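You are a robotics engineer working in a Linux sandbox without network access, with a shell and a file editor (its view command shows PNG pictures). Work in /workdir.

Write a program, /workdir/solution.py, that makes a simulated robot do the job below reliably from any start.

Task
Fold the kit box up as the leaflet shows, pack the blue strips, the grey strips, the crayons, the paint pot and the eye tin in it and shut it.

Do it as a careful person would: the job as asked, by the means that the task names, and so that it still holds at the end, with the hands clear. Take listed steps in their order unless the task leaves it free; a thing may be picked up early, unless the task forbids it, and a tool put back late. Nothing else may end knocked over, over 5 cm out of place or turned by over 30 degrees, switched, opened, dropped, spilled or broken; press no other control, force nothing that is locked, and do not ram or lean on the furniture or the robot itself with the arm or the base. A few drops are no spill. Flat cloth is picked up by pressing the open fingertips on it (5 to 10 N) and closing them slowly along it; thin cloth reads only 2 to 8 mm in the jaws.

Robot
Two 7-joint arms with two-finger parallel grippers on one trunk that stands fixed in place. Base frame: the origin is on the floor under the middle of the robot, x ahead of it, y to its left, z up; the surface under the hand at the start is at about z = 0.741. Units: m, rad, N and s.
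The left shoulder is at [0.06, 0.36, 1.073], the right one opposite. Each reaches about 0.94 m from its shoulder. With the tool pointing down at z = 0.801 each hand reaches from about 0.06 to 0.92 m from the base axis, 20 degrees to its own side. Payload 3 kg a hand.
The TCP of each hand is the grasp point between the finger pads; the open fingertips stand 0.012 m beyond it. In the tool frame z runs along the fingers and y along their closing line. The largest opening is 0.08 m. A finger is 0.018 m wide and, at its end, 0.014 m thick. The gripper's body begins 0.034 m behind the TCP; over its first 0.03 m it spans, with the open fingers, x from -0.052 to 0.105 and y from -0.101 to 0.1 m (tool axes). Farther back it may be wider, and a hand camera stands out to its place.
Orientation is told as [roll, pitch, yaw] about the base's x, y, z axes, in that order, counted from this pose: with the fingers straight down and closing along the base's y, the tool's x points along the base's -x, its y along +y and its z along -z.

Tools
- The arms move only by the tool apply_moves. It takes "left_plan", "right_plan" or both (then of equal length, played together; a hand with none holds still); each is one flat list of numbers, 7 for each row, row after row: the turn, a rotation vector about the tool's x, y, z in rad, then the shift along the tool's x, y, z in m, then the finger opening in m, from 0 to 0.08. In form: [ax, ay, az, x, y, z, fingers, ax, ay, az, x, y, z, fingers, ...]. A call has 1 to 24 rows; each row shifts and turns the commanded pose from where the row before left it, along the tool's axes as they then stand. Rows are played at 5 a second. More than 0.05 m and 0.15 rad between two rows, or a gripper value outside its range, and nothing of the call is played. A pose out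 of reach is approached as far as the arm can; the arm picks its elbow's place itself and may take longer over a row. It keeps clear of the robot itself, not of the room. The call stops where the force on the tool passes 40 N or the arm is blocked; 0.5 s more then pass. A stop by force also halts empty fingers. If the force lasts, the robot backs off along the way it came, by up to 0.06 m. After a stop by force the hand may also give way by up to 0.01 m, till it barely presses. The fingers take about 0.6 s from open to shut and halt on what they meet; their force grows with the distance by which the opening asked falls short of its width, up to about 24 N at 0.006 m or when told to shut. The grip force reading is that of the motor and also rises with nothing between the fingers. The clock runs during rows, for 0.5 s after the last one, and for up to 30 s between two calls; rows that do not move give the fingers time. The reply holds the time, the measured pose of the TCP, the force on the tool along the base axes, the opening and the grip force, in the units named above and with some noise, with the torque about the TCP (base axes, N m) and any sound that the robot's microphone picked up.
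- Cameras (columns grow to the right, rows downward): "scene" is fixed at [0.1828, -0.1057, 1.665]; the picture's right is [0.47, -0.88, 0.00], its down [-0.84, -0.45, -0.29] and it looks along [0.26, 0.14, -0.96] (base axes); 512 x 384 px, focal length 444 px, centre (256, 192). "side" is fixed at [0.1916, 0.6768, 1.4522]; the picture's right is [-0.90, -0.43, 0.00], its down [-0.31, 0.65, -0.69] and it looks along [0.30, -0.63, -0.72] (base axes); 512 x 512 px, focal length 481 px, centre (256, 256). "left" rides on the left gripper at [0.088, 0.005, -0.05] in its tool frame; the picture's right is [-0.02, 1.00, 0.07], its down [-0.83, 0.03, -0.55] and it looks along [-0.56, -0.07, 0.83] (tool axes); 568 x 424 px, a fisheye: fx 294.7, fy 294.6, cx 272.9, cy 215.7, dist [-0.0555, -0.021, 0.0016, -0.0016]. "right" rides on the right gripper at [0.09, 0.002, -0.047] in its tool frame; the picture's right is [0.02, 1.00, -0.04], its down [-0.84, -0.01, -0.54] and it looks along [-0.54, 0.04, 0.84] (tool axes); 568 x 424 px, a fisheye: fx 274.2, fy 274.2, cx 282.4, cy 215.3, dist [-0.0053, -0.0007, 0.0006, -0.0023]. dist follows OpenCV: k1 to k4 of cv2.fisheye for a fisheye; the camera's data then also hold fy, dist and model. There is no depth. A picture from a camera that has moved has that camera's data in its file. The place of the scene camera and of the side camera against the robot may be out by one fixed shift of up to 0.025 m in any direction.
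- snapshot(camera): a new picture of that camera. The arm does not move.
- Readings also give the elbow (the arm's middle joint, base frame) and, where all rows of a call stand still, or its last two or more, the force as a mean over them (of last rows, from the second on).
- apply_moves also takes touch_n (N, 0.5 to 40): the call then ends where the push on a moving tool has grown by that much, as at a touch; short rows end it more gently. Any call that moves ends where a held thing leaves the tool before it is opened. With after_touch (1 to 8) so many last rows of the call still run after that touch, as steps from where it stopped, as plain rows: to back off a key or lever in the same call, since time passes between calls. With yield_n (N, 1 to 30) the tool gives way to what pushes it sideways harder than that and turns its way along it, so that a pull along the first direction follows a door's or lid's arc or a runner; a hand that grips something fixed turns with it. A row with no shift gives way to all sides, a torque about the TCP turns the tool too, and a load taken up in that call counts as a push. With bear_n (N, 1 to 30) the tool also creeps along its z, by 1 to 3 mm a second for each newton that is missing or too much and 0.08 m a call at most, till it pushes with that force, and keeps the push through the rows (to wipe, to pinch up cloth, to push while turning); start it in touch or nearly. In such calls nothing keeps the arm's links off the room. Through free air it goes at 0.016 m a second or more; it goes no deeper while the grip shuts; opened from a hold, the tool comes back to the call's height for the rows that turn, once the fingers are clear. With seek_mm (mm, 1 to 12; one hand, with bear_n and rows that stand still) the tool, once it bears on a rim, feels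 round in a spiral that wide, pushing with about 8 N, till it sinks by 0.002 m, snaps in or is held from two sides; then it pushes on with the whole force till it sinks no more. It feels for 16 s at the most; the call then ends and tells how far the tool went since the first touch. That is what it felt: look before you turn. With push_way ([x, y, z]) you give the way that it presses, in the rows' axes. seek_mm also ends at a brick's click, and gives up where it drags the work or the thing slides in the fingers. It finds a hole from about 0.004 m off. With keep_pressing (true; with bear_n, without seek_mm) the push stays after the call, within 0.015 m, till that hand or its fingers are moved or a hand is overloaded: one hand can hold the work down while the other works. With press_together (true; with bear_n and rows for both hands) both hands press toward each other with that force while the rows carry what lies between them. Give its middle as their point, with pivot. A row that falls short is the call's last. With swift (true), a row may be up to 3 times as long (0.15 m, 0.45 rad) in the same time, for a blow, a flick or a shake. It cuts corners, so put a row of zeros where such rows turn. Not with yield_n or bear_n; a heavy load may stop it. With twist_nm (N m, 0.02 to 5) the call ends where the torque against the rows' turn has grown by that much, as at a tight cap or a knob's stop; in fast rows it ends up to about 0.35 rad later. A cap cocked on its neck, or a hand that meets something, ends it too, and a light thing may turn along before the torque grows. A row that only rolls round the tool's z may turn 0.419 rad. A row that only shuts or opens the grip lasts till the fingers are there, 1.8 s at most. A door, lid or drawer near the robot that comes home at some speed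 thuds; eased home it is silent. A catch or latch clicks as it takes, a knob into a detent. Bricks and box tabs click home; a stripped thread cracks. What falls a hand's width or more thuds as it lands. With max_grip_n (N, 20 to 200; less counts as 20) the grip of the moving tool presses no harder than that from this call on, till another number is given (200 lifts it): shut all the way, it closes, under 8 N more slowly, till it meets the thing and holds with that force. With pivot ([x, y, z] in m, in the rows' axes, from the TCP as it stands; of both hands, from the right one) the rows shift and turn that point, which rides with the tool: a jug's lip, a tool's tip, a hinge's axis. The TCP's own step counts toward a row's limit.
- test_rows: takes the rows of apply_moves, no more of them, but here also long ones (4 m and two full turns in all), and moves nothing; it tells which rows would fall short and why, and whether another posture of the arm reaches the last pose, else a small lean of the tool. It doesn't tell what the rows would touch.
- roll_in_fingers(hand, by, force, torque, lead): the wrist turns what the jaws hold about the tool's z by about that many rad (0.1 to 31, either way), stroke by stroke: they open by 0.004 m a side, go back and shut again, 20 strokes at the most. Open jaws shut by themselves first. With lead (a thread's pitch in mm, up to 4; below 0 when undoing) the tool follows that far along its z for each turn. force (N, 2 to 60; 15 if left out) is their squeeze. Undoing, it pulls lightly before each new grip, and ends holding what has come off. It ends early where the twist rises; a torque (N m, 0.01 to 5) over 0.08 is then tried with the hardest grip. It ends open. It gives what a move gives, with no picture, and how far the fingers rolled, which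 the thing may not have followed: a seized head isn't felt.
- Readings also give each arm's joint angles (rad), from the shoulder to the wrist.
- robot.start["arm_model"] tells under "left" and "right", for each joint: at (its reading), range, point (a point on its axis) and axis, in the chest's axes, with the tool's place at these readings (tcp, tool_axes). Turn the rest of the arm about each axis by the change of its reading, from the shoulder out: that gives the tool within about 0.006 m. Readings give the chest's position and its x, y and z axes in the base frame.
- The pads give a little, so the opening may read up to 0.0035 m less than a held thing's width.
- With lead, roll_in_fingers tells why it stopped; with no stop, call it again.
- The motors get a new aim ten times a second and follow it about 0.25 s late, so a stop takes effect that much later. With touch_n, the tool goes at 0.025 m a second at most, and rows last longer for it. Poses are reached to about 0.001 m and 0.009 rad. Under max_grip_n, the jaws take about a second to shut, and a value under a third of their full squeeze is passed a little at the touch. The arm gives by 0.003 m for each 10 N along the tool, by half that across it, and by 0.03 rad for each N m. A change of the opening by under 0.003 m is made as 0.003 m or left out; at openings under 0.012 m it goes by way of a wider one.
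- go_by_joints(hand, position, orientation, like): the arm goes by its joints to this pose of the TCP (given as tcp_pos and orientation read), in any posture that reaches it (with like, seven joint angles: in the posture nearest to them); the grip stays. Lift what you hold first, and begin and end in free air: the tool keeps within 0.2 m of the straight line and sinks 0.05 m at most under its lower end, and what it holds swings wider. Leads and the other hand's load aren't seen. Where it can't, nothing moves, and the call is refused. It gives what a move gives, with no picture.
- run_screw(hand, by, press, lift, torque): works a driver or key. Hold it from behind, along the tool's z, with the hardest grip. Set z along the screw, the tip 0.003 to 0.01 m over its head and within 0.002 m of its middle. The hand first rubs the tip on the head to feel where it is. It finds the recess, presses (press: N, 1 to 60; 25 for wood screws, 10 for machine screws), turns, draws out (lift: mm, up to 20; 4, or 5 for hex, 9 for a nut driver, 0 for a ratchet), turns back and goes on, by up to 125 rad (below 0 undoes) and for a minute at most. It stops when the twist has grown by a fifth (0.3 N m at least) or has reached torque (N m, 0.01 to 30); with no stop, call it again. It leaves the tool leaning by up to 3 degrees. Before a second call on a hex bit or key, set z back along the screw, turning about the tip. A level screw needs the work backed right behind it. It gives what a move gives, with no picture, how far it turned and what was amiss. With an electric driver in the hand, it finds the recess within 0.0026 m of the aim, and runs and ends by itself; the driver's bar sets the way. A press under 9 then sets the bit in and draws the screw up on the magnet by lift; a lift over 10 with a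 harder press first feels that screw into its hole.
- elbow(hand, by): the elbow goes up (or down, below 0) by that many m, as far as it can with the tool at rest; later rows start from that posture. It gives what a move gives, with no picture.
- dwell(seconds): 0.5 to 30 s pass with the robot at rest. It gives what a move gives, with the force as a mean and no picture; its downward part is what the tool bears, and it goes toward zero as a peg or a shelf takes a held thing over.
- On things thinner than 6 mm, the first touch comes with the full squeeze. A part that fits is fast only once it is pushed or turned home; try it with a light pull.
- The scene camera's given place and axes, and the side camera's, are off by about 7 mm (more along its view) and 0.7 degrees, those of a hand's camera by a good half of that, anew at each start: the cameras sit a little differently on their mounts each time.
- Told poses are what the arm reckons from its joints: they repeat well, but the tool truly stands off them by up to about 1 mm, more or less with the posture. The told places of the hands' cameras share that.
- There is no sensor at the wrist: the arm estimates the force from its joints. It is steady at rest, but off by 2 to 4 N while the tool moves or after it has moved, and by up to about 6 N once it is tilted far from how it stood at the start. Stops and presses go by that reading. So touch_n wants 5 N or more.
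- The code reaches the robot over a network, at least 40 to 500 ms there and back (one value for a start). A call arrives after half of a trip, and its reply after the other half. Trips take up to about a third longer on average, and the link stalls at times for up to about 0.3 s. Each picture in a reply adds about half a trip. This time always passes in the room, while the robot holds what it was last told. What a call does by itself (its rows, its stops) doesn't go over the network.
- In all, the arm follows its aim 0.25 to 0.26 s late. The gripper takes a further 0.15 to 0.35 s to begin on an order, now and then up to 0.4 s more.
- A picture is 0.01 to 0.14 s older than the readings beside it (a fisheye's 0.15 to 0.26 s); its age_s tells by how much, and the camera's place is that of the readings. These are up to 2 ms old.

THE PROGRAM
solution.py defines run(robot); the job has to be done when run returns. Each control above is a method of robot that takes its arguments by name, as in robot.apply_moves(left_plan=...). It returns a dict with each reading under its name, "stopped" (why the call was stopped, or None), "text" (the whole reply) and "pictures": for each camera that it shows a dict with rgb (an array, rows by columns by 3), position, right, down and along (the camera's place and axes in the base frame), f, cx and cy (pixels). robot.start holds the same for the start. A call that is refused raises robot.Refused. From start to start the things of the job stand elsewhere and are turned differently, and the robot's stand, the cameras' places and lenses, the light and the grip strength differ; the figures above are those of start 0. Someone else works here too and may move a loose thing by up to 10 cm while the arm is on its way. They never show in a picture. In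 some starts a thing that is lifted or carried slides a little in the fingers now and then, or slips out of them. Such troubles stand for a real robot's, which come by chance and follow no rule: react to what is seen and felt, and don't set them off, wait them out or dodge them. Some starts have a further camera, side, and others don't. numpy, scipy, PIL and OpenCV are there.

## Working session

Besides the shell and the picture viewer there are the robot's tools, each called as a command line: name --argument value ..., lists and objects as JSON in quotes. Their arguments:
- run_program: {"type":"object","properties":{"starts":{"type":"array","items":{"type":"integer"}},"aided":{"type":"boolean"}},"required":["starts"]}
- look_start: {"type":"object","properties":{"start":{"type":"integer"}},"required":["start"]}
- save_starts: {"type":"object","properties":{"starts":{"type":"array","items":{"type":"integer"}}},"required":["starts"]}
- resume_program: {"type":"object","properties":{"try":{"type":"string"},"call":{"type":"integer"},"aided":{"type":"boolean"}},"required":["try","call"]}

Start 0 reads:
t: 0.0
left_tcp_pos: [0.5021, 0.1217, 1.0429]
left_orientation: [0.0, 0.0, 0.0]
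left_force: [0.0, 0.0, 0.0]
left_ft_torque: [0.0, 0.0, 0.0]
left_grip_width: 0.08
left_finger_force: 0.1
left_joint angles: [0.401, -0.105, 0.091, 2.267, 0.01, 0.977, 0.487]
left_elbow: [0.102, 0.3339, 1.396]
right_tcp_pos: [0.4957, -0.2467, 0.9991]
right_orientation: [0.0, 0.0, 0.001]
right_force: [0.0, 0.0, 0.0]
right_ft_torque: [0.0, 0.0, 0.0]
right_grip_width: 0.08
right_finger_force: 0.1
right_joint angles: [0.124, -0.195, 0.129, 2.491, 0.033, 0.846, 0.229]
right_elbow: [0.077, -0.3469, 1.399]
chest position: [0.0001, 0.0, 1.0731]
chest axes: [[1.0, 0.0, 0.0], [0.0, 1.0, 0.0], [0.0, 0.0, 1.0]]
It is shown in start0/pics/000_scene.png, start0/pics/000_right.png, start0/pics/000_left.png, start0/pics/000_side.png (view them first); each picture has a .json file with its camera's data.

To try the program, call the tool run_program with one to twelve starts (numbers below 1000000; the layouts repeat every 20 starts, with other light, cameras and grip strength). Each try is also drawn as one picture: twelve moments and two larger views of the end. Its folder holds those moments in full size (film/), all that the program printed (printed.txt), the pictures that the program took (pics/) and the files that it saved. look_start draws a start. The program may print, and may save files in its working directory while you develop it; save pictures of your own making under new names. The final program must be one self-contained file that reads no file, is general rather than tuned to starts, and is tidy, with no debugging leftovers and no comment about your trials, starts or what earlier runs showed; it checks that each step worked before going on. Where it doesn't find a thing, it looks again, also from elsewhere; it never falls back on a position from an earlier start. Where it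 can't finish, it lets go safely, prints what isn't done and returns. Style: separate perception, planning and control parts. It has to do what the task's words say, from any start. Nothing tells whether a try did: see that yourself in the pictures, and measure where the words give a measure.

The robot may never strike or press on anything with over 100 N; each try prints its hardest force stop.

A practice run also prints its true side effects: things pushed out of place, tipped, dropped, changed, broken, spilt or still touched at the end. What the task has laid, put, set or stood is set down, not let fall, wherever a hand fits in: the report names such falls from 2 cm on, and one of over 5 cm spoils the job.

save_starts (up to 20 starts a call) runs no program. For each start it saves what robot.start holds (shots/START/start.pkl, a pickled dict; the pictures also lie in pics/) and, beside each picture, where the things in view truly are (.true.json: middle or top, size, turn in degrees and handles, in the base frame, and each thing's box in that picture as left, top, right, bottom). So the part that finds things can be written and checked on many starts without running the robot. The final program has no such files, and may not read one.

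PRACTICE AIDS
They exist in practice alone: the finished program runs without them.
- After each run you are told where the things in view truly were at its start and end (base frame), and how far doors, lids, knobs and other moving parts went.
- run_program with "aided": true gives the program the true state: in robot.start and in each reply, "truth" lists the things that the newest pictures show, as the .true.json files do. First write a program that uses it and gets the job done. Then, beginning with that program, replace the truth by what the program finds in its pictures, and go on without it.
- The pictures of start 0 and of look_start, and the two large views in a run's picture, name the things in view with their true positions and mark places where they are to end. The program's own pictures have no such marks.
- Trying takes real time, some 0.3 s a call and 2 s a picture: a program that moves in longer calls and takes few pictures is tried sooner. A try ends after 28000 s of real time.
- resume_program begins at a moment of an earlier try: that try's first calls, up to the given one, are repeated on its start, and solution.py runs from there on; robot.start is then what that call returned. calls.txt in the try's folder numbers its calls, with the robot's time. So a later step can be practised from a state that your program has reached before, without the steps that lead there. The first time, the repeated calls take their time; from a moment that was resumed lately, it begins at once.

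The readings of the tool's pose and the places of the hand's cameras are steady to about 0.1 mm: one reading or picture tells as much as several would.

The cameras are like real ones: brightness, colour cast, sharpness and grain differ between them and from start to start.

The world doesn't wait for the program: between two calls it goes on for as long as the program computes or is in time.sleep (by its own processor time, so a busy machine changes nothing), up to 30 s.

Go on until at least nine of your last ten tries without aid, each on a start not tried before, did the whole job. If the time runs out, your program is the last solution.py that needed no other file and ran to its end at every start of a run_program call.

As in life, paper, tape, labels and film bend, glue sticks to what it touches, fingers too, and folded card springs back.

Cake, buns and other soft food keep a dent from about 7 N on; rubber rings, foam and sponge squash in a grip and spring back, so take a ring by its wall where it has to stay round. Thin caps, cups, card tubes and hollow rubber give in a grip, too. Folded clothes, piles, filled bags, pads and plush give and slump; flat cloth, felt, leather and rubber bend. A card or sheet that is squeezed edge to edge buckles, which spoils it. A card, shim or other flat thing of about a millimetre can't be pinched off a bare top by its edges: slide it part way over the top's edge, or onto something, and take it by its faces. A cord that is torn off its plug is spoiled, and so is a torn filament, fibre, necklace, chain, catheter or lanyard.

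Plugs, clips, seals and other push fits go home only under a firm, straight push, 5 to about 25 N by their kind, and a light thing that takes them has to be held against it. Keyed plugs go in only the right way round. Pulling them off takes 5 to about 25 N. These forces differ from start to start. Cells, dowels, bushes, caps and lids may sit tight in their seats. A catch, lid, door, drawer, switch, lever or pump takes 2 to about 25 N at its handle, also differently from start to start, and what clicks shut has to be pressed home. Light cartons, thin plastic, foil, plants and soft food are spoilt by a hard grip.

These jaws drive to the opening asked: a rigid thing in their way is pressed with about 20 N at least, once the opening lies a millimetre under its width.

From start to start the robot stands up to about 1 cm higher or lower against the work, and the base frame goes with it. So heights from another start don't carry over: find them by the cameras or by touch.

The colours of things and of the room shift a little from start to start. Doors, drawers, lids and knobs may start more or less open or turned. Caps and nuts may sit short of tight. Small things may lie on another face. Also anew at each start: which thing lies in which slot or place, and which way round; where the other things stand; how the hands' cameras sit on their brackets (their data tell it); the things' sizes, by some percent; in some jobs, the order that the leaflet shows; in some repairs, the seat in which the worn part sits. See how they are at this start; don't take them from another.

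```bash
cd /workdir && ls -laR . | head -50 && for f in start0/pics/*.json; do echo $f; cat $f; echo; done; nproc; free -g; python3 --version
```

```text
.:
total 16
drwxr-xr-x  4 agent agent 4096 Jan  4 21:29 .
drwxr-xr-x 22 root  root  4096 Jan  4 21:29 ..
drwxr-xr-x  2 agent agent 4096 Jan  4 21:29 pics
drwxr-xr-x  3 agent agent 4096 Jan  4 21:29 start0

./pics:
total 8
drwxr-xr-x 2 agent agent 4096 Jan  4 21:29 .
drwxr-xr-x 4 agent agent 4096 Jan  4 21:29 ..

./start0:
total 12
drwxr-xr-x 3 agent agent 4096 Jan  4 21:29 .
drwxr-xr-x 4 agent agent 4096 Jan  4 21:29 ..
drwxr-xr-x 2 agent agent 4096 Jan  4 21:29 pics

./start0/pics:
total 1428
drwxr-xr-x 2 agent agent   4096 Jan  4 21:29 .
drwxr-xr-x 3 agent agent   4096 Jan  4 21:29 ..
-rw-r--r-- 1 agent agent    276 Jan  1  1970 000_left.json
-rw-r--r-- 1 agent agent 362444 Jan  1  1970 000_left.png
-rw-r--r-- 1 agent agent    277 Jan  1  1970 000_right.json
-rw-r--r-- 1 agent agent 325453 Jan  1  1970 000_right.png
-rw-r--r-- 1 agent agent    196 Jan  1  1970 000_scene.json
-rw-r--r-- 1 agent agent 299265 Jan  1  1970 000_scene.png
-rw-r--r-- 1 agent agent    197 Jan  1  1970 000_side.json
-rw-r--r-- 1 agent agent 440428 Jan  1  1970 000_side.png
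start0/pics/000_left.json
{"position": [0.4143, 0.1269, 1.0927], "right": [0.0166, 0.9972, -0.0726], "down": [0.8306, 0.0266, 0.5562], "along": [0.5565, -0.0697, -0.8279], "f": 294.7, "cx": 272.9, "cy": 215.7, "fy": 294.6, "dist": [-0.0555, -0.021, 0.0016, -0.0016], "model": "fisheye", "age_s": 0.221}
start0/pics/000_right.json
{"position": [0.4053, -0.2441, 1.0469], "right": [-0.0188, 0.999, 0.0412], "down": [0.8424, -0.0063, 0.5388], "along": [0.5385, 0.0448, -0.8414], "f": 274.2, "cx": 282.4, "cy": 215.3, "fy": 274.2, "dist": [-0.0053, -0.0007, 0.0006, -0.0023], "model": "fisheye", "age_s": 0.188}
start0/pics/000_scene.json
{"position": [0.1828, -0.1057, 1.665], "right": [0.4677, -0.8839, 0.0], "down": [-0.845, -0.4471, -0.2934], "along": [0.2593, 0.1372, -0.956], "f": 444.4, "cx": 256.0, "cy": 192.0, "age_s": 0.023}
start0/pics/000_side.json
{"position": [0.1916, 0.6768, 1.4522], "right": [-0.9024, -0.4309, 0.0], "down": [-0.31, 0.6491, -0.6947], "along": [0.2994, -0.6268, -0.7193], "f": 481.1, "cx": 256.0, "cy": 256.0, "age_s": 0.037}
2
               total        used        free      shared  buff/cache   available
Mem:               3           0           3           0           0           3
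Swap:              0           0           0
Python 3.13.15
```

View /workdir/start0/pics/000_scene.png

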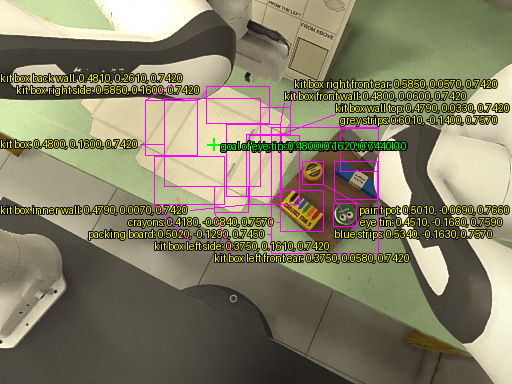

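View /workdir/start0/pics/000_right.png

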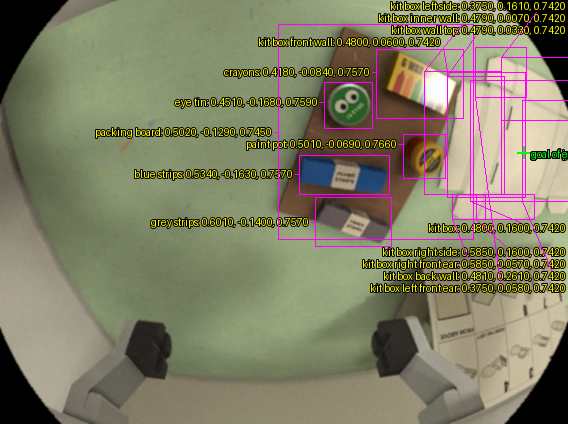

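View /workdir/start0/pics/000_left.png

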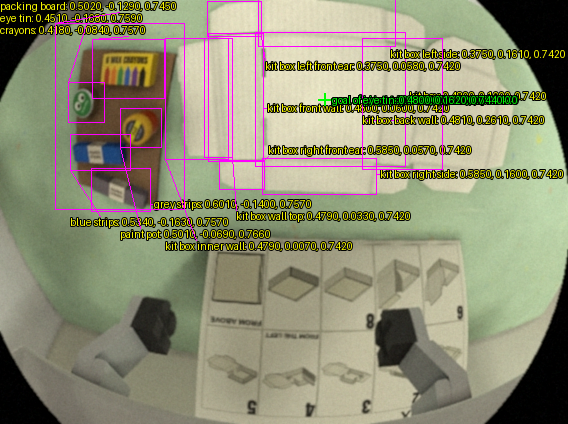

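View /workdir/start0/pics/000_side.png

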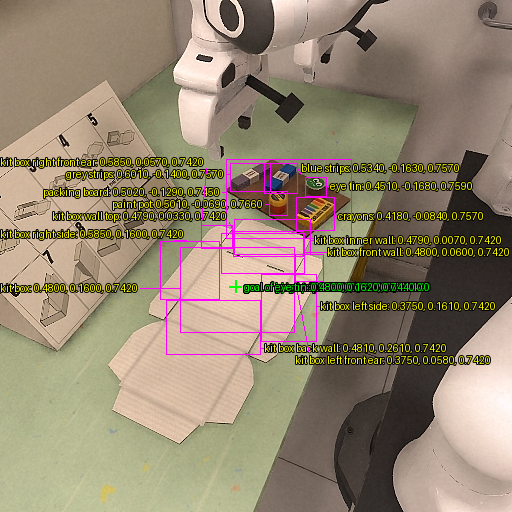

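save_starts --starts '[0,1,2,3,4,5,6,7,8,9,10,11,12,13,14,15,16,17,18,19]'

```text
shots/0: start.pkl, pics/000_scene.true.json, pics/000_right.true.json, pics/000_left.true.json, pics/000_side.true.json
shots/1: start.pkl, pics/000_scene.true.json, pics/000_right.true.json, pics/000_left.true.json, pics/000_side.true.json
shots/2: start.pkl, pics/000_scene.true.json, pics/000_right.true.json, pics/000_left.true.json, pics/000_side.true.json
shots/3: start.pkl, pics/000_scene.true.json, pics/000_right.true.json, pics/000_left.true.json, pics/000_side.true.json
shots/4: start.pkl, pics/000_scene.true.json, pics/000_right.true.json, pics/000_left.true.json, pics/000_side.true.json
shots/5: start.pkl, pics/000_scene.true.json, pics/000_right.true.json, pics/000_left.true.json, pics/000_side.true.json
shots/6: start.pkl, pics/000_scene.true.json, pics/000_right.true.json, pics/000_left.true.json, pics/000_side.true.json
shots/7: start.pkl, pics/000_scene.true.json, pics/000_right.true.json, pics/000_left.true.json, pics/000_side.true.json
shots/8: start.pkl, pics/000_scene.true.json, pics/000_right.true.json, pics/000_left.true.json, pics/000_side.true.json
shots/9: start.pkl, pics/000_scene.true.json, pics/000_right.true.json, pics/000_left.true.json, pics/000_side.true.json
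shots/10: start.pkl, pics/000_scene.true.json, pics/000_right.true.json, pics/000_left.true.json, pics/000_side.true.json
shots/11: start.pkl, pics/000_scene.true.json, pics/000_right.true.json, pics/000_left.true.json, pics/000_side.true.json
shots/12: start.pkl, pics/000_scene.true.json, pics/000_right.true.json, pics/000_left.true.json, pics/000_side.true.json
shots/13: start.pkl, pics/000_scene.true.json, pics/000_right.true.json, pics/000_left.true.json, pics/000_side.true.json
shots/14: start.pkl, pics/000_scene.true.json, pics/000_right.true.json, pics/000_left.true.json, pics/000_side.true.json
shots/15: start.pkl, pics/000_scene.true.json, pics/000_right.true.json, pics/000_left.true.json, pics/000_side.true.json
shots/16: start.pkl, pics/000_scene.true.json, pics/000_right.true.json, pics/000_left.true.json, pics/000_side.true.json
shots/17: start.pkl, pics/000_scene.true.json, pics/000_right.true.json, pics/000_left.true.json, pics/000_side.true.json
shots/18: start.pkl, pics/000_scene.true.json, pics/000_right.true.json, pics/000_left.true.json, pics/000_side.true.json
shots/19: start.pkl, pics/000_scene.true.json, pics/000_right.true.json, pics/000_left.true.json, pics/000_side.true.json
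```

```bash
cd /workdir && ls shots/0 shots/0/pics; python3 -c "
import json
d=json.load(open('shots/0/pics/000_side.true.json'))
print(type(d))
if isinstance(d,dict):
    for k,v in d.items():
        if isinstance(v,list):
            print(k)
            for x in v: print('  ',x)
        else: print(k,v)
else:
    for x in d: print(x)
import pickle
s=pickle.load(open('shots/0/start.pkl','rb'))
for k,v in s.items():
    if k!='pictures': print(k,v)
for k,v in s['pictures'].items(): print(k,{a:b for a,b in v.items() if a!='rgb'})
"; pip list 2>/dev/null
```

```text
shots/0:
pics
start.pkl

shots/0/pics:
000_left.json
000_left.png
000_left.true.json
000_right.json
000_right.png
000_right.true.json
000_scene.json
000_scene.png
000_scene.true.json
000_side.json
000_side.png
000_side.true.json
<class 'dict'>
time_s 0.0
things
   {'name': 'kit box', 'centre': [0.48, 0.16, 0.742], 'size': [0.163, 0.153, 0.003], 'yaw': 0.0, 'tilt': 0, 'foot_top_z': [0.741, 0.744], 'box': [180, 247, 294, 332]}
   {'name': 'blue strips', 'centre': [0.534, -0.163, 0.757], 'size': [0.101, 0.028, 0.018], 'yaw': 83.0, 'tilt': 0, 'foot_top_z': [0.748, 0.766], 'box': [264, 163, 297, 193]}
   {'name': 'kit box inside', 'top': [0.48, 0.162, 0.744], 'size': [0.136, 0.116], 'yaw': 0.0}
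   {'name': 'grey strips', 'centre': [0.601, -0.14, 0.757], 'size': [0.101, 0.028, 0.018], 'yaw': 68.0, 'tilt': 0, 'foot_top_z': [0.748, 0.766], 'box': [230, 163, 270, 191]}
   {'name': 'crayons', 'centre': [0.418, -0.084, 0.757], 'size': [0.08, 0.043, 0.018], 'yaw': 76.0, 'tilt': 0, 'foot_top_z': [0.748, 0.766], 'box': [296, 197, 334, 230]}
   {'name': 'paint pot', 'centre': [0.501, -0.069, 0.766], 'size': [0.04, 0.04, 0.036], 'yaw': 143.0, 'tilt': 0, 'foot_top_z': [0.748, 0.784], 'box': [269, 191, 287, 215]}
   {'name': 'eye tin', 'centre': [0.451, -0.168, 0.759], 'size': [0.045, 0.045, 0.021], 'yaw': 137.0, 'tilt': 0, 'foot_top_z': [0.748, 0.769], 'box': [305, 177, 326, 196]}
   {'name': 'packing board', 'centre': [0.502, -0.129, 0.745], 'size': [0.162, 0.234, 0.008], 'yaw': -106.0, 'tilt': 0, 'foot_top_z': [0.741, 0.748], 'box': [226, 159, 351, 238]}
   {'name': 'kit box front wall', 'centre': [0.48, 0.06, 0.742], 'moves': 'turns', 'axis': [-1.0, 0.01, 0.0], 'pivot': [0.48, 0.084, 0.742], 'now': -0.0, 'shut_open': [90.0, 0.0], 'box': [221, 233, 304, 273]}
   {'name': 'kit box wall top', 'centre': [0.479, 0.033, 0.742], 'moves': 'turns', 'axis': [-1.0, 0.01, 0.0], 'pivot': [0.479, 0.037, 0.742], 'now': -0.0, 'shut_open': [90.0, 0.0], 'box': [233, 231, 303, 256]}
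   {'name': 'kit box right side', 'centre': [0.585, 0.16, 0.742], 'moves': 'turns', 'axis': [-0.01, -1.0, 0.0], 'pivot': [0.562, 0.16, 0.742], 'now': 0.0, 'shut_open': [90.0, 0.0], 'box': [160, 241, 219, 299]}
   {'name': 'kit box right front ear', 'centre': [0.585, 0.057, 0.742], 'handles': [[0.58, 0.034, 0.742]], 'moves': 'turns', 'axis': [-1.0, 0.01, 0.0], 'pivot': [0.586, 0.086, 0.742], 'now': -0.0, 'shut_open': [90.0, 0.0], 'box': [201, 225, 232, 248]}
   {'name': 'kit box inner wall', 'centre': [0.479, 0.007, 0.742], 'handles': [[0.479, -0.008, 0.742]], 'moves': 'turns', 'axis': [-1.0, 0.01, 0.0], 'pivot': [0.479, 0.03, 0.742], 'now': 0.0, 'shut_open': [90.0, 0.0], 'box': [234, 219, 310, 254]}
   {'name': 'kit box left side', 'centre': [0.375, 0.161, 0.742], 'moves': 'turns', 'axis': [0.01, 1.0, 0.0], 'pivot': [0.399, 0.161, 0.742], 'now': 0.0, 'shut_open': [90.0, 0.0], 'box': [261, 274, 316, 341]}
   {'name': 'kit box back wall', 'centre': [0.481, 0.261, 0.742], 'moves': 'turns', 'axis': [1.0, -0.01, 0.0], 'pivot': [0.481, 0.237, 0.742], 'now': -0.0, 'shut_open': [90.0, 0.0], 'box': [166, 300, 260, 354]}
   {'name': 'kit box left front ear', 'centre': [0.375, 0.058, 0.742], 'handles': [[0.384, 0.036, 0.742]], 'moves': 'turns', 'axis': [-1.0, 0.01, 0.0], 'pivot': [0.374, 0.088, 0.742], 'now': -0.0, 'shut_open': [90.0, 0.0], 'box': [295, 254, 323, 281]}
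stopped None
text t: 0.0
left_tcp_pos: [0.5021, 0.1217, 1.0429]
left_orientation: [0.0, 0.0, 0.0]
left_force: [0.0, 0.0, 0.0]
left_ft_torque: [0.0, 0.0, 0.0]
left_grip_width: 0.08
left_finger_force: 0.1
left_joint angles: [0.401, -0.105, 0.091, 2.267, 0.01, 0.977, 0.487]
left_elbow: [0.102, 0.3339, 1.396]
right_tcp_pos: [0.4957, -0.2467, 0.9991]
right_orientation: [0.0, 0.0, 0.001]
right_force: [0.0, 0.0, 0.0]
right_ft_torque: [0.0, 0.0, 0.0]
right_grip_width: 0.08
right_finger_force: 0.1
right_joint angles: [0.124, -0.195, 0.129, 2.491, 0.033, 0.846, 0.229]
right_elbow: [0.077, -0.3469, 1.399]
chest position: [0.0001, 0.0, 1.0731]
chest axes: [[1.0, 0.0, 0.0], [0.0, 1.0, 0.0], [0.0, 0.0, 1.0]]
t 0.0
left_tcp_pos [0.5021, 0.1217, 1.0429]
left_orientation [0.0, 0.0, 0.0]
left_force [0.0, 0.0, 0.0]
left_ft_torque [0.0, 0.0, 0.0]
left_grip_width 0.08
left_finger_force 0.1
left_joint angles [0.401, -0.105, 0.091, 2.267, 0.01, 0.977, 0.487]
left_elbow [0.102, 0.3339, 1.396]
right_tcp_pos [0.4957, -0.2467, 0.9991]
right_orientation [0.0, 0.0, 0.001]
right_force [0.0, 0.0, 0.0]
right_ft_torque [0.0, 0.0, 0.0]
right_grip_width 0.08
right_finger_force 0.1
right_joint angles [0.124, -0.195, 0.129, 2.491, 0.033, 0.846, 0.229]
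right_elbow [0.077, -0.3469, 1.399]
chest position [0.0001, 0.0, 1.0731]
chest axes [[1.0, 0.0, 0.0], [0.0, 1.0, 0.0], [0.0, 0.0, 1.0]]
arm_model {'left': {'at': [0.40143, -0.10402, 0.09128, 2.26701, 0.01117, 0.97773, 0.48625], 'range': [[-2.86234, 2.86234], [-1.72788, 1.72788], [-2.86234, 2.86234], [0.10472, 3.03687], [-2.86234, 2.86234], [-0.57596, 3.12414], [-3.64774, 2.07694]], 'point': [[0.06, 0.36, 0.0], [0.06, 0.36, 0.0], [0.0298, 0.3728, 0.3143], [0.1021, 0.334, 0.3228], [0.424, 0.1629, 0.1768], [0.424, 0.1629, 0.1768], [0.5019, 0.1217, 0.0699]], 'axis': [[0.0, 0.0, -1.0], [0.3908, 0.9205, 0.0], [0.0956, -0.0406, -0.9946], [0.4726, 0.8812, 0.0095], [-0.7335, 0.3874, 0.5584], [0.4672, 0.8842, 0.0003], [-0.0006, 0.0, 1.0]], 'slides': [False, False, False, False, False, False, False], 'tcp': [0.502, 0.1217, -0.0301], 'tool_axes': [[-1.0, -0.0001, -0.0006], [-0.0001, 1.0, 0.0], [0.0006, 0.0, -1.0]]}, 'right': {'at': [0.12409, -0.196, 0.12968, 2.48971, 0.03351, 0.84579, 0.22794], 'range': [[-2.86234, 2.86234], [-1.72788, 1.72788], [-2.86234, 2.86234], [0.10472, 3.03687], [-2.86234, 2.86234], [-0.57596, 3.12414], [-3.64774, 2.07694]], 'point': [[0.06, -0.36, 0.0], [0.06, -0.36, 0.0], [-0.001, -0.3676, 0.31], [0.0773, -0.3471, 0.3259], [0.4099, -0.2667, 0.1332], [0.4099, -0.2667, 0.1332], [0.4957, -0.2467, 0.0262]], 'axis': [[0.0, 0.0, 1.0], [-0.1238, 0.9923, 0.0], [-0.1932, -0.0241, 0.9809], [-0.2486, 0.9683, -0.0252], [0.7294, 0.1701, -0.6626], [-0.2272, 0.9739, -0.0001], [0.0006, 0.0, -1.0]], 'slides': [False, False, False, False, False, False, False], 'tcp': [0.4958, -0.2467, -0.0738], 'tool_axes': [[-1.0, -0.0011, -0.0006], [-0.0011, 1.0, 0.0], [0.0006, 0.0, -1.0]]}}
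scene {'position': array([ 0.1828, -0.1057,  1.665 ]), 'right': array([ 0.4677, -0.8839,  0.    ]), 'down': array([-0.845 , -0.4471, -0.2934]), 'along': array([ 0.2593,  0.1372, -0.956 ]), 'f': 444.4, 'cx': 256.0, 'cy': 192.0, 'age_s': 0.023}
right {'position': array([ 0.4053, -0.2441,  1.0469]), 'right': array([-0.0188,  0.999 ,  0.0412]), 'down': array([ 0.8424, -0.0063,  0.5388]), 'along': array([ 0.5385,  0.0448, -0.8414]), 'f': 274.2, 'cx': 282.4, 'cy': 215.3, 'fy': 274.2, 'dist': array([-0.0053, -0.0007,  0.0006, -0.0023]), 'model': 'fisheye', 'age_s': 0.188}
left {'position': array([0.4143, 0.1269, 1.0927]), 'right': array([ 0.0166,  0.9972, -0.0726]), 'down': array([0.8306, 0.0266, 0.5562]), 'along': array([ 0.5565, -0.0697, -0.8279]), 'f': 294.7, 'cx': 272.9, 'cy': 215.7, 'fy': 294.6, 'dist': array([-0.0555, -0.021 ,  0.0016, -0.0016]), 'model': 'fisheye', 'age_s': 0.221}
side {'position': array([0.1916, 0.6768, 1.4522]), 'right': array([-0.9024, -0.4309,  0.    ]), 'down': array([-0.31  ,  0.6491, -0.6947]), 'along': array([ 0.2994, -0.6268, -0.7193]), 'f': 481.1, 'cx': 256.0, 'cy': 256.0, 'age_s': 0.037}
```

View /workdir/shots/0/pics/000_side.png

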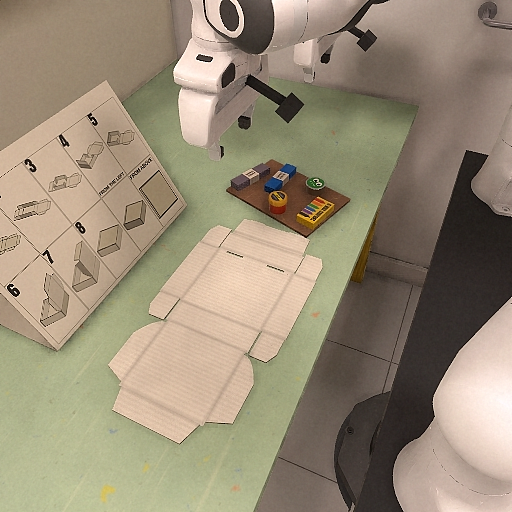

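```bash
cd /workdir && mkdir -p dev && python3 -c "
import json,glob,pickle
import numpy as np
from PIL import Image
for s in range(20):
    th={}
    for f in glob.glob(f'shots/{s}/pics/*.true.json'):
        for x in json.load(open(f))['things']: th[x['name']]=x
    print('---',s)
    for k,x in th.items():
        if s==0 or 'size' in x:
            print('  ',{a:b for a,b in x.items() if a not in('box','tilt')})
for cam in ['side','scene','left','right']:
    ims=[Image.open(f'shots/{s}/pics/000_{cam}.png').convert('RGB') for s in range(20)]
    w,h=ims[0].size
    w2,h2=400,int(400*h/w)
    M=Image.new('RGB',(w2*5,h2*4))
    for i,im in enumerate(ims): M.paste(im.resize((w2,h2)),(w2*(i%5),h2*(i//5)))
    M.save(f'dev/all_{cam}.png')
" | sed "s/'//g" | cut -c1-230 | head -90; python3 -c "
import cv2,scipy,numpy;print(cv2.__version__,scipy.__version__,numpy.__version__)
import matplotlib"; python3 -c "import mujoco"
```

```text
--- 0
   {name: kit box, centre: [0.48, 0.16, 0.742], size: [0.163, 0.153, 0.003], yaw: 0.0, foot_top_z: [0.741, 0.744]}
   {name: blue strips, centre: [0.534, -0.163, 0.757], size: [0.101, 0.028, 0.018], yaw: 83.0, foot_top_z: [0.748, 0.766]}
   {name: kit box inside, top: [0.48, 0.162, 0.744], size: [0.136, 0.116], yaw: 0.0}
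   {name: grey strips, centre: [0.601, -0.14, 0.757], size: [0.101, 0.028, 0.018], yaw: 68.0, foot_top_z: [0.748, 0.766]}
   {name: crayons, centre: [0.418, -0.084, 0.757], size: [0.08, 0.043, 0.018], yaw: 76.0, foot_top_z: [0.748, 0.766]}
   {name: paint pot, centre: [0.501, -0.069, 0.766], size: [0.04, 0.04, 0.036], yaw: 143.0, foot_top_z: [0.748, 0.784]}
   {name: eye tin, centre: [0.451, -0.168, 0.759], size: [0.045, 0.045, 0.021], yaw: 137.0, foot_top_z: [0.748, 0.769]}
   {name: packing board, centre: [0.502, -0.129, 0.745], size: [0.162, 0.234, 0.008], yaw: -106.0, foot_top_z: [0.741, 0.748]}
   {name: kit box front wall, centre: [0.48, 0.06, 0.742], moves: turns, axis: [-1.0, 0.01, 0.0], pivot: [0.48, 0.084, 0.742], now: -0.0, shut_open: [90.0, 0.0]}
   {name: kit box wall top, centre: [0.479, 0.033, 0.742], moves: turns, axis: [-1.0, 0.01, 0.0], pivot: [0.479, 0.037, 0.742], now: -0.0, shut_open: [90.0, 0.0]}
   {name: kit box right side, centre: [0.585, 0.16, 0.742], moves: turns, axis: [-0.01, -1.0, 0.0], pivot: [0.562, 0.16, 0.742], now: 0.0, shut_open: [90.0, 0.0]}
   {name: kit box right front ear, centre: [0.585, 0.057, 0.742], handles: [[0.58, 0.034, 0.742]], moves: turns, axis: [-1.0, 0.01, 0.0], pivot: [0.586, 0.086, 0.742], now: -0.0, shut_open: [90.0, 0.0]}
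   {name: kit box inner wall, centre: [0.479, 0.007, 0.742], handles: [[0.479, -0.008, 0.742]], moves: turns, axis: [-1.0, 0.01, 0.0], pivot: [0.479, 0.03, 0.742], now: 0.0, shut_open: [90.0, 0.0]}
   {name: kit box left side, centre: [0.375, 0.161, 0.742], moves: turns, axis: [0.01, 1.0, 0.0], pivot: [0.399, 0.161, 0.742], now: 0.0, shut_open: [90.0, 0.0]}
   {name: kit box back wall, centre: [0.481, 0.261, 0.742], moves: turns, axis: [1.0, -0.01, 0.0], pivot: [0.481, 0.237, 0.742], now: -0.0, shut_open: [90.0, 0.0]}
   {name: kit box left front ear, centre: [0.375, 0.058, 0.742], handles: [[0.384, 0.036, 0.742]], moves: turns, axis: [-1.0, 0.01, 0.0], pivot: [0.374, 0.088, 0.742], now: -0.0, shut_open: [90.0, 0.0]}
--- 1
   {name: kit box, centre: [0.488, 0.204, 0.744], size: [0.163, 0.153, 0.003], yaw: 28.0, foot_top_z: [0.742, 0.745]}
   {name: blue strips, centre: [0.619, -0.088, 0.76], size: [0.115, 0.032, 0.02], yaw: 101.0, foot_top_z: [0.75, 0.769]}
   {name: kit box inside, top: [0.487, 0.205, 0.745], size: [0.136, 0.116], yaw: 28.0}
   {name: grey strips, centre: [0.532, -0.077, 0.76], size: [0.115, 0.032, 0.02], yaw: -82.0, foot_top_z: [0.75, 0.769]}
   {name: crayons, centre: [0.417, -0.106, 0.759], size: [0.088, 0.047, 0.019], yaw: 118.0, foot_top_z: [0.75, 0.769]}
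   {name: paint pot, centre: [0.477, -0.077, 0.766], size: [0.035, 0.035, 0.032], yaw: 59.0, foot_top_z: [0.75, 0.782]}
   {name: eye tin, centre: [0.485, -0.158, 0.761], size: [0.047, 0.047, 0.023], yaw: -66.0, foot_top_z: [0.75, 0.773]}
   {name: box leaflet, centre: [0.774, 0.265, 0.875], size: [0.42, 0.193, 0.265], yaw: -78.0, foot_top_z: [0.742, 1.007]}
   {name: packing board, centre: [0.513, -0.101, 0.746], size: [0.182, 0.267, 0.008], yaw: -76.0, foot_top_z: [0.742, 0.75]}
--- 2
   {name: kit box, centre: [0.527, 0.152, 0.751], size: [0.163, 0.153, 0.003], yaw: -10.0, foot_top_z: [0.75, 0.753]}
   {name: blue strips, centre: [0.553, -0.154, 0.767], size: [0.101, 0.028, 0.019], yaw: 101.0, foot_top_z: [0.757, 0.776]}
   {name: kit box inside, top: [0.527, 0.154, 0.753], size: [0.136, 0.116], yaw: -10.0}
   {name: grey strips, centre: [0.485, -0.168, 0.767], size: [0.101, 0.028, 0.019], yaw: 86.0, foot_top_z: [0.757, 0.776]}
   {name: crayons, centre: [0.363, -0.182, 0.766], size: [0.088, 0.047, 0.018], yaw: -89.0, foot_top_z: [0.757, 0.775]}
   {name: paint pot, centre: [0.432, -0.142, 0.775], size: [0.037, 0.037, 0.035], yaw: 117.0, foot_top_z: [0.757, 0.793]}
   {name: eye tin, centre: [0.421, -0.23, 0.769], size: [0.045, 0.045, 0.023], yaw: -18.0, foot_top_z: [0.757, 0.781]}
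   {name: box leaflet, centre: [0.766, 0.12, 0.882], size: [0.42, 0.193, 0.265], yaw: -99.0, foot_top_z: [0.75, 1.015]}
   {name: packing board, centre: [0.455, -0.174, 0.753], size: [0.176, 0.237, 0.008], yaw: -85.0, foot_top_z: [0.75, 0.757]}
--- 3
   {name: kit box, centre: [0.448, 0.242, 0.751], size: [0.163, 0.153, 0.003], yaw: 37.0, foot_top_z: [0.749, 0.752]}
   {name: blue strips, centre: [0.544, -0.056, 0.766], size: [0.109, 0.03, 0.019], yaw: 117.0, foot_top_z: [0.757, 0.776]}
   {name: kit box inside, top: [0.447, 0.243, 0.752], size: [0.136, 0.116], yaw: 37.0}
   {name: grey strips, centre: [0.585, -0.016, 0.766], size: [0.109, 0.03, 0.019], yaw: 112.0, foot_top_z: [0.757, 0.776]}
   {name: crayons, centre: [0.421, -0.088, 0.766], size: [0.079, 0.043, 0.018], yaw: 119.0, foot_top_z: [0.757, 0.775]}
   {name: paint pot, centre: [0.469, -0.025, 0.774], size: [0.037, 0.037, 0.035], yaw: 151.0, foot_top_z: [0.757, 0.792]}
   {name: eye tin, centre: [0.508, -0.127, 0.769], size: [0.046, 0.046, 0.023], yaw: 130.0, foot_top_z: [0.757, 0.781]}
   {name: packing board, centre: [0.514, -0.073, 0.753], size: [0.17, 0.237, 0.008], yaw: -69.0, foot_top_z: [0.749, 0.757]}
   {name: box leaflet, centre: [0.765, 0.255, 0.882], size: [0.42, 0.193, 0.265], yaw: -92.0, foot_top_z: [0.749, 1.015]}
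--- 4
   {name: kit box, centre: [0.528, 0.122, 0.742], size: [0.163, 0.153, 0.003], yaw: -19.0, foot_top_z: [0.741, 0.744]}
   {name: blue strips, centre: [0.536, -0.227, 0.759], size: [0.111, 0.031, 0.02], yaw: 56.0, foot_top_z: [0.749, 0.769]}
   {name: kit box inside, top: [0.528, 0.123, 0.744], size: [0.136, 0.116], yaw: -19.0}
   {name: grey strips, centre: [0.585, -0.242, 0.759], size: [0.111, 0.031, 0.02], yaw: -128.0, foot_top_z: [0.749, 0.769]}
   {name: crayons, centre: [0.394, -0.184, 0.758], size: [0.089, 0.048, 0.017], yaw: 67.0, foot_top_z: [0.749, 0.766]}
   {name: paint pot, centre: [0.456, -0.173, 0.767], size: [0.034, 0.034, 0.035], yaw: -32.0, foot_top_z: [0.749, 0.784]}
   {name: eye tin, centre: [0.445, -0.259, 0.76], size: [0.048, 0.048, 0.021], yaw: -79.0, foot_top_z: [0.749, 0.77]}
   {name: packing board, centre: [0.489, -0.218, 0.745], size: [0.158, 0.258, 0.008], yaw: -110.0, foot_top_z: [0.741, 0.749]}
--- 5
   {name: kit box, centre: [0.512, 0.174, 0.733], size: [0.163, 0.153, 0.003], yaw: 20.0, foot_top_z: [0.731, 0.734]}
   {name: blue strips, centre: [0.595, -0.072, 0.748], size: [0.111, 0.031, 0.017], yaw: 117.0, foot_top_z: [0.74, 0.757]}
   {name: kit box inside, top: [0.511, 0.176, 0.734], size: [0.136, 0.116], yaw: 20.0}
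   {name: grey strips, centre: [0.551, -0.121, 0.748], size: [0.111, 0.031, 0.017], yaw: -69.0, foot_top_z: [0.74, 0.757]}
   {name: crayons, centre: [0.416, -0.165, 0.749], size: [0.08, 0.043, 0.019], yaw: 114.0, foot_top_z: [0.74, 0.758]}
   {name: paint pot, centre: [0.453, -0.098, 0.757], size: [0.036, 0.036, 0.034], yaw: 35.0, foot_top_z: [0.74, 0.774]}
   {name: eye tin, centre: [0.495, -0.164, 0.75], size: [0.045, 0.045, 0.022], yaw: 164.0, foot_top_z: [0.74, 0.761]}
   {name: packing board, centre: [0.505, -0.122, 0.735], size: [0.176, 0.264, 0.008], yaw: -73.0, foot_top_z: [0.731, 0.74]}
--- 6
   {name: kit box, centre: [0.492, 0.129, 0.733], size: [0.163, 0.153, 0.003], yaw: -15.0, foot_top_z: [0.731, 0.734]}
   {name: blue strips, centre: [0.542, -0.157, 0.748], size: [0.099, 0.027, 0.018], yaw: 90.0, foot_top_z: [0.739, 0.758]}
   {name: kit box inside, top: [0.493, 0.131, 0.734], size: [0.136, 0.116], yaw: -15.0}
   {name: grey strips, centre: [0.491, -0.186, 0.748], size: [0.099, 0.027, 0.018], yaw: -83.0, foot_top_z: [0.739, 0.758]}
   {name: crayons, centre: [0.352, -0.188, 0.748], size: [0.081, 0.044, 0.017], yaw: 92.0, foot_top_z: [0.739, 0.757]}
   {name: paint pot, centre: [0.404, -0.16, 0.755], size: [0.035, 0.035, 0.032], yaw: 153.0, foot_top_z: [0.739, 0.771]}
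   {name: eye tin, centre: [0.432, -0.223, 0.75], size: [0.042, 0.042, 0.022], yaw: 38.0, foot_top_z: [0.739, 0.761]}
   {name: box leaflet, centre: [0.766, 0.141, 0.864], size: [0.42, 0.193, 0.265], yaw: -96.0, foot_top_z: [0.731, 0.997]}
   {name: packing board, centre: [0.445, -0.19, 0.735], size: [0.183, 0.236, 0.008], yaw: -91.0, foot_top_z: [0.731, 0.739]}
--- 7
   {name: kit box, centre: [0.462, 0.212, 0.747], size: [0.163, 0.153, 0.003], yaw: -4.0, foot_top_z: [0.746, 0.749]}
   {name: blue strips, centre: [0.59, -0.084, 0.763], size: [0.114, 0.031, 0.019], yaw: -85.0, foot_top_z: [0.753, 0.773]}
   {name: kit box inside, top: [0.462, 0.213, 0.749], size: [0.136, 0.116], yaw: -4.0}
   {name: grey strips, centre: [0.533, -0.088, 0.763], size: [0.114, 0.031, 0.019], yaw: 85.0, foot_top_z: [0.753, 0.773]}
   {name: crayons, centre: [0.408, -0.099, 0.763], size: [0.082, 0.044, 0.019], yaw: 88.0, foot_top_z: [0.753, 0.773]}
   {name: paint pot, centre: [0.462, -0.067, 0.771], size: [0.037, 0.037, 0.034], yaw: 87.0, foot_top_z: [0.753, 0.788]}
   {name: eye tin, centre: [0.47, -0.125, 0.765], size: [0.044, 0.044, 0.023], yaw: 0.0, foot_top_z: [0.753, 0.776]}
   {name: box leaflet, centre: [0.776, 0.261, 0.879], size: [0.42, 0.193, 0.265], yaw: -88.0, foot_top_z: [0.746, 1.011]}
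   {name: packing board, centre: [0.508, -0.097, 0.75], size: [0.161, 0.255, 0.007], yaw: -89.0, foot_top_z: [0.746, 0.753]}
--- 8
   {name: kit box, centre: [0.477, 0.191, 0.742], size: [0.163, 0.153, 0.003], yaw: 21.0, foot_top_z: [0.741, 0.744]}
   {name: blue strips, centre: [0.613, -0.076, 0.757], size: [0.115, 0.032, 0.017], yaw: 99.0, foot_top_z: [0.749, 0.766]}
   {name: kit box inside, top: [0.476, 0.192, 0.744], size: [0.136, 0.116], yaw: 21.0}
   {name: grey strips, centre: [0.556, -0.108, 0.757], size: [0.115, 0.032, 0.017], yaw: 95.0, foot_top_z: [0.749, 0.766]}
4.12.0 1.16.1 2.3.5Traceback (most recent call last):
  File "<string>", line 3, in <module>
    import matplotlib
ModuleNotFoundError: No module named 'matplotlib'
```

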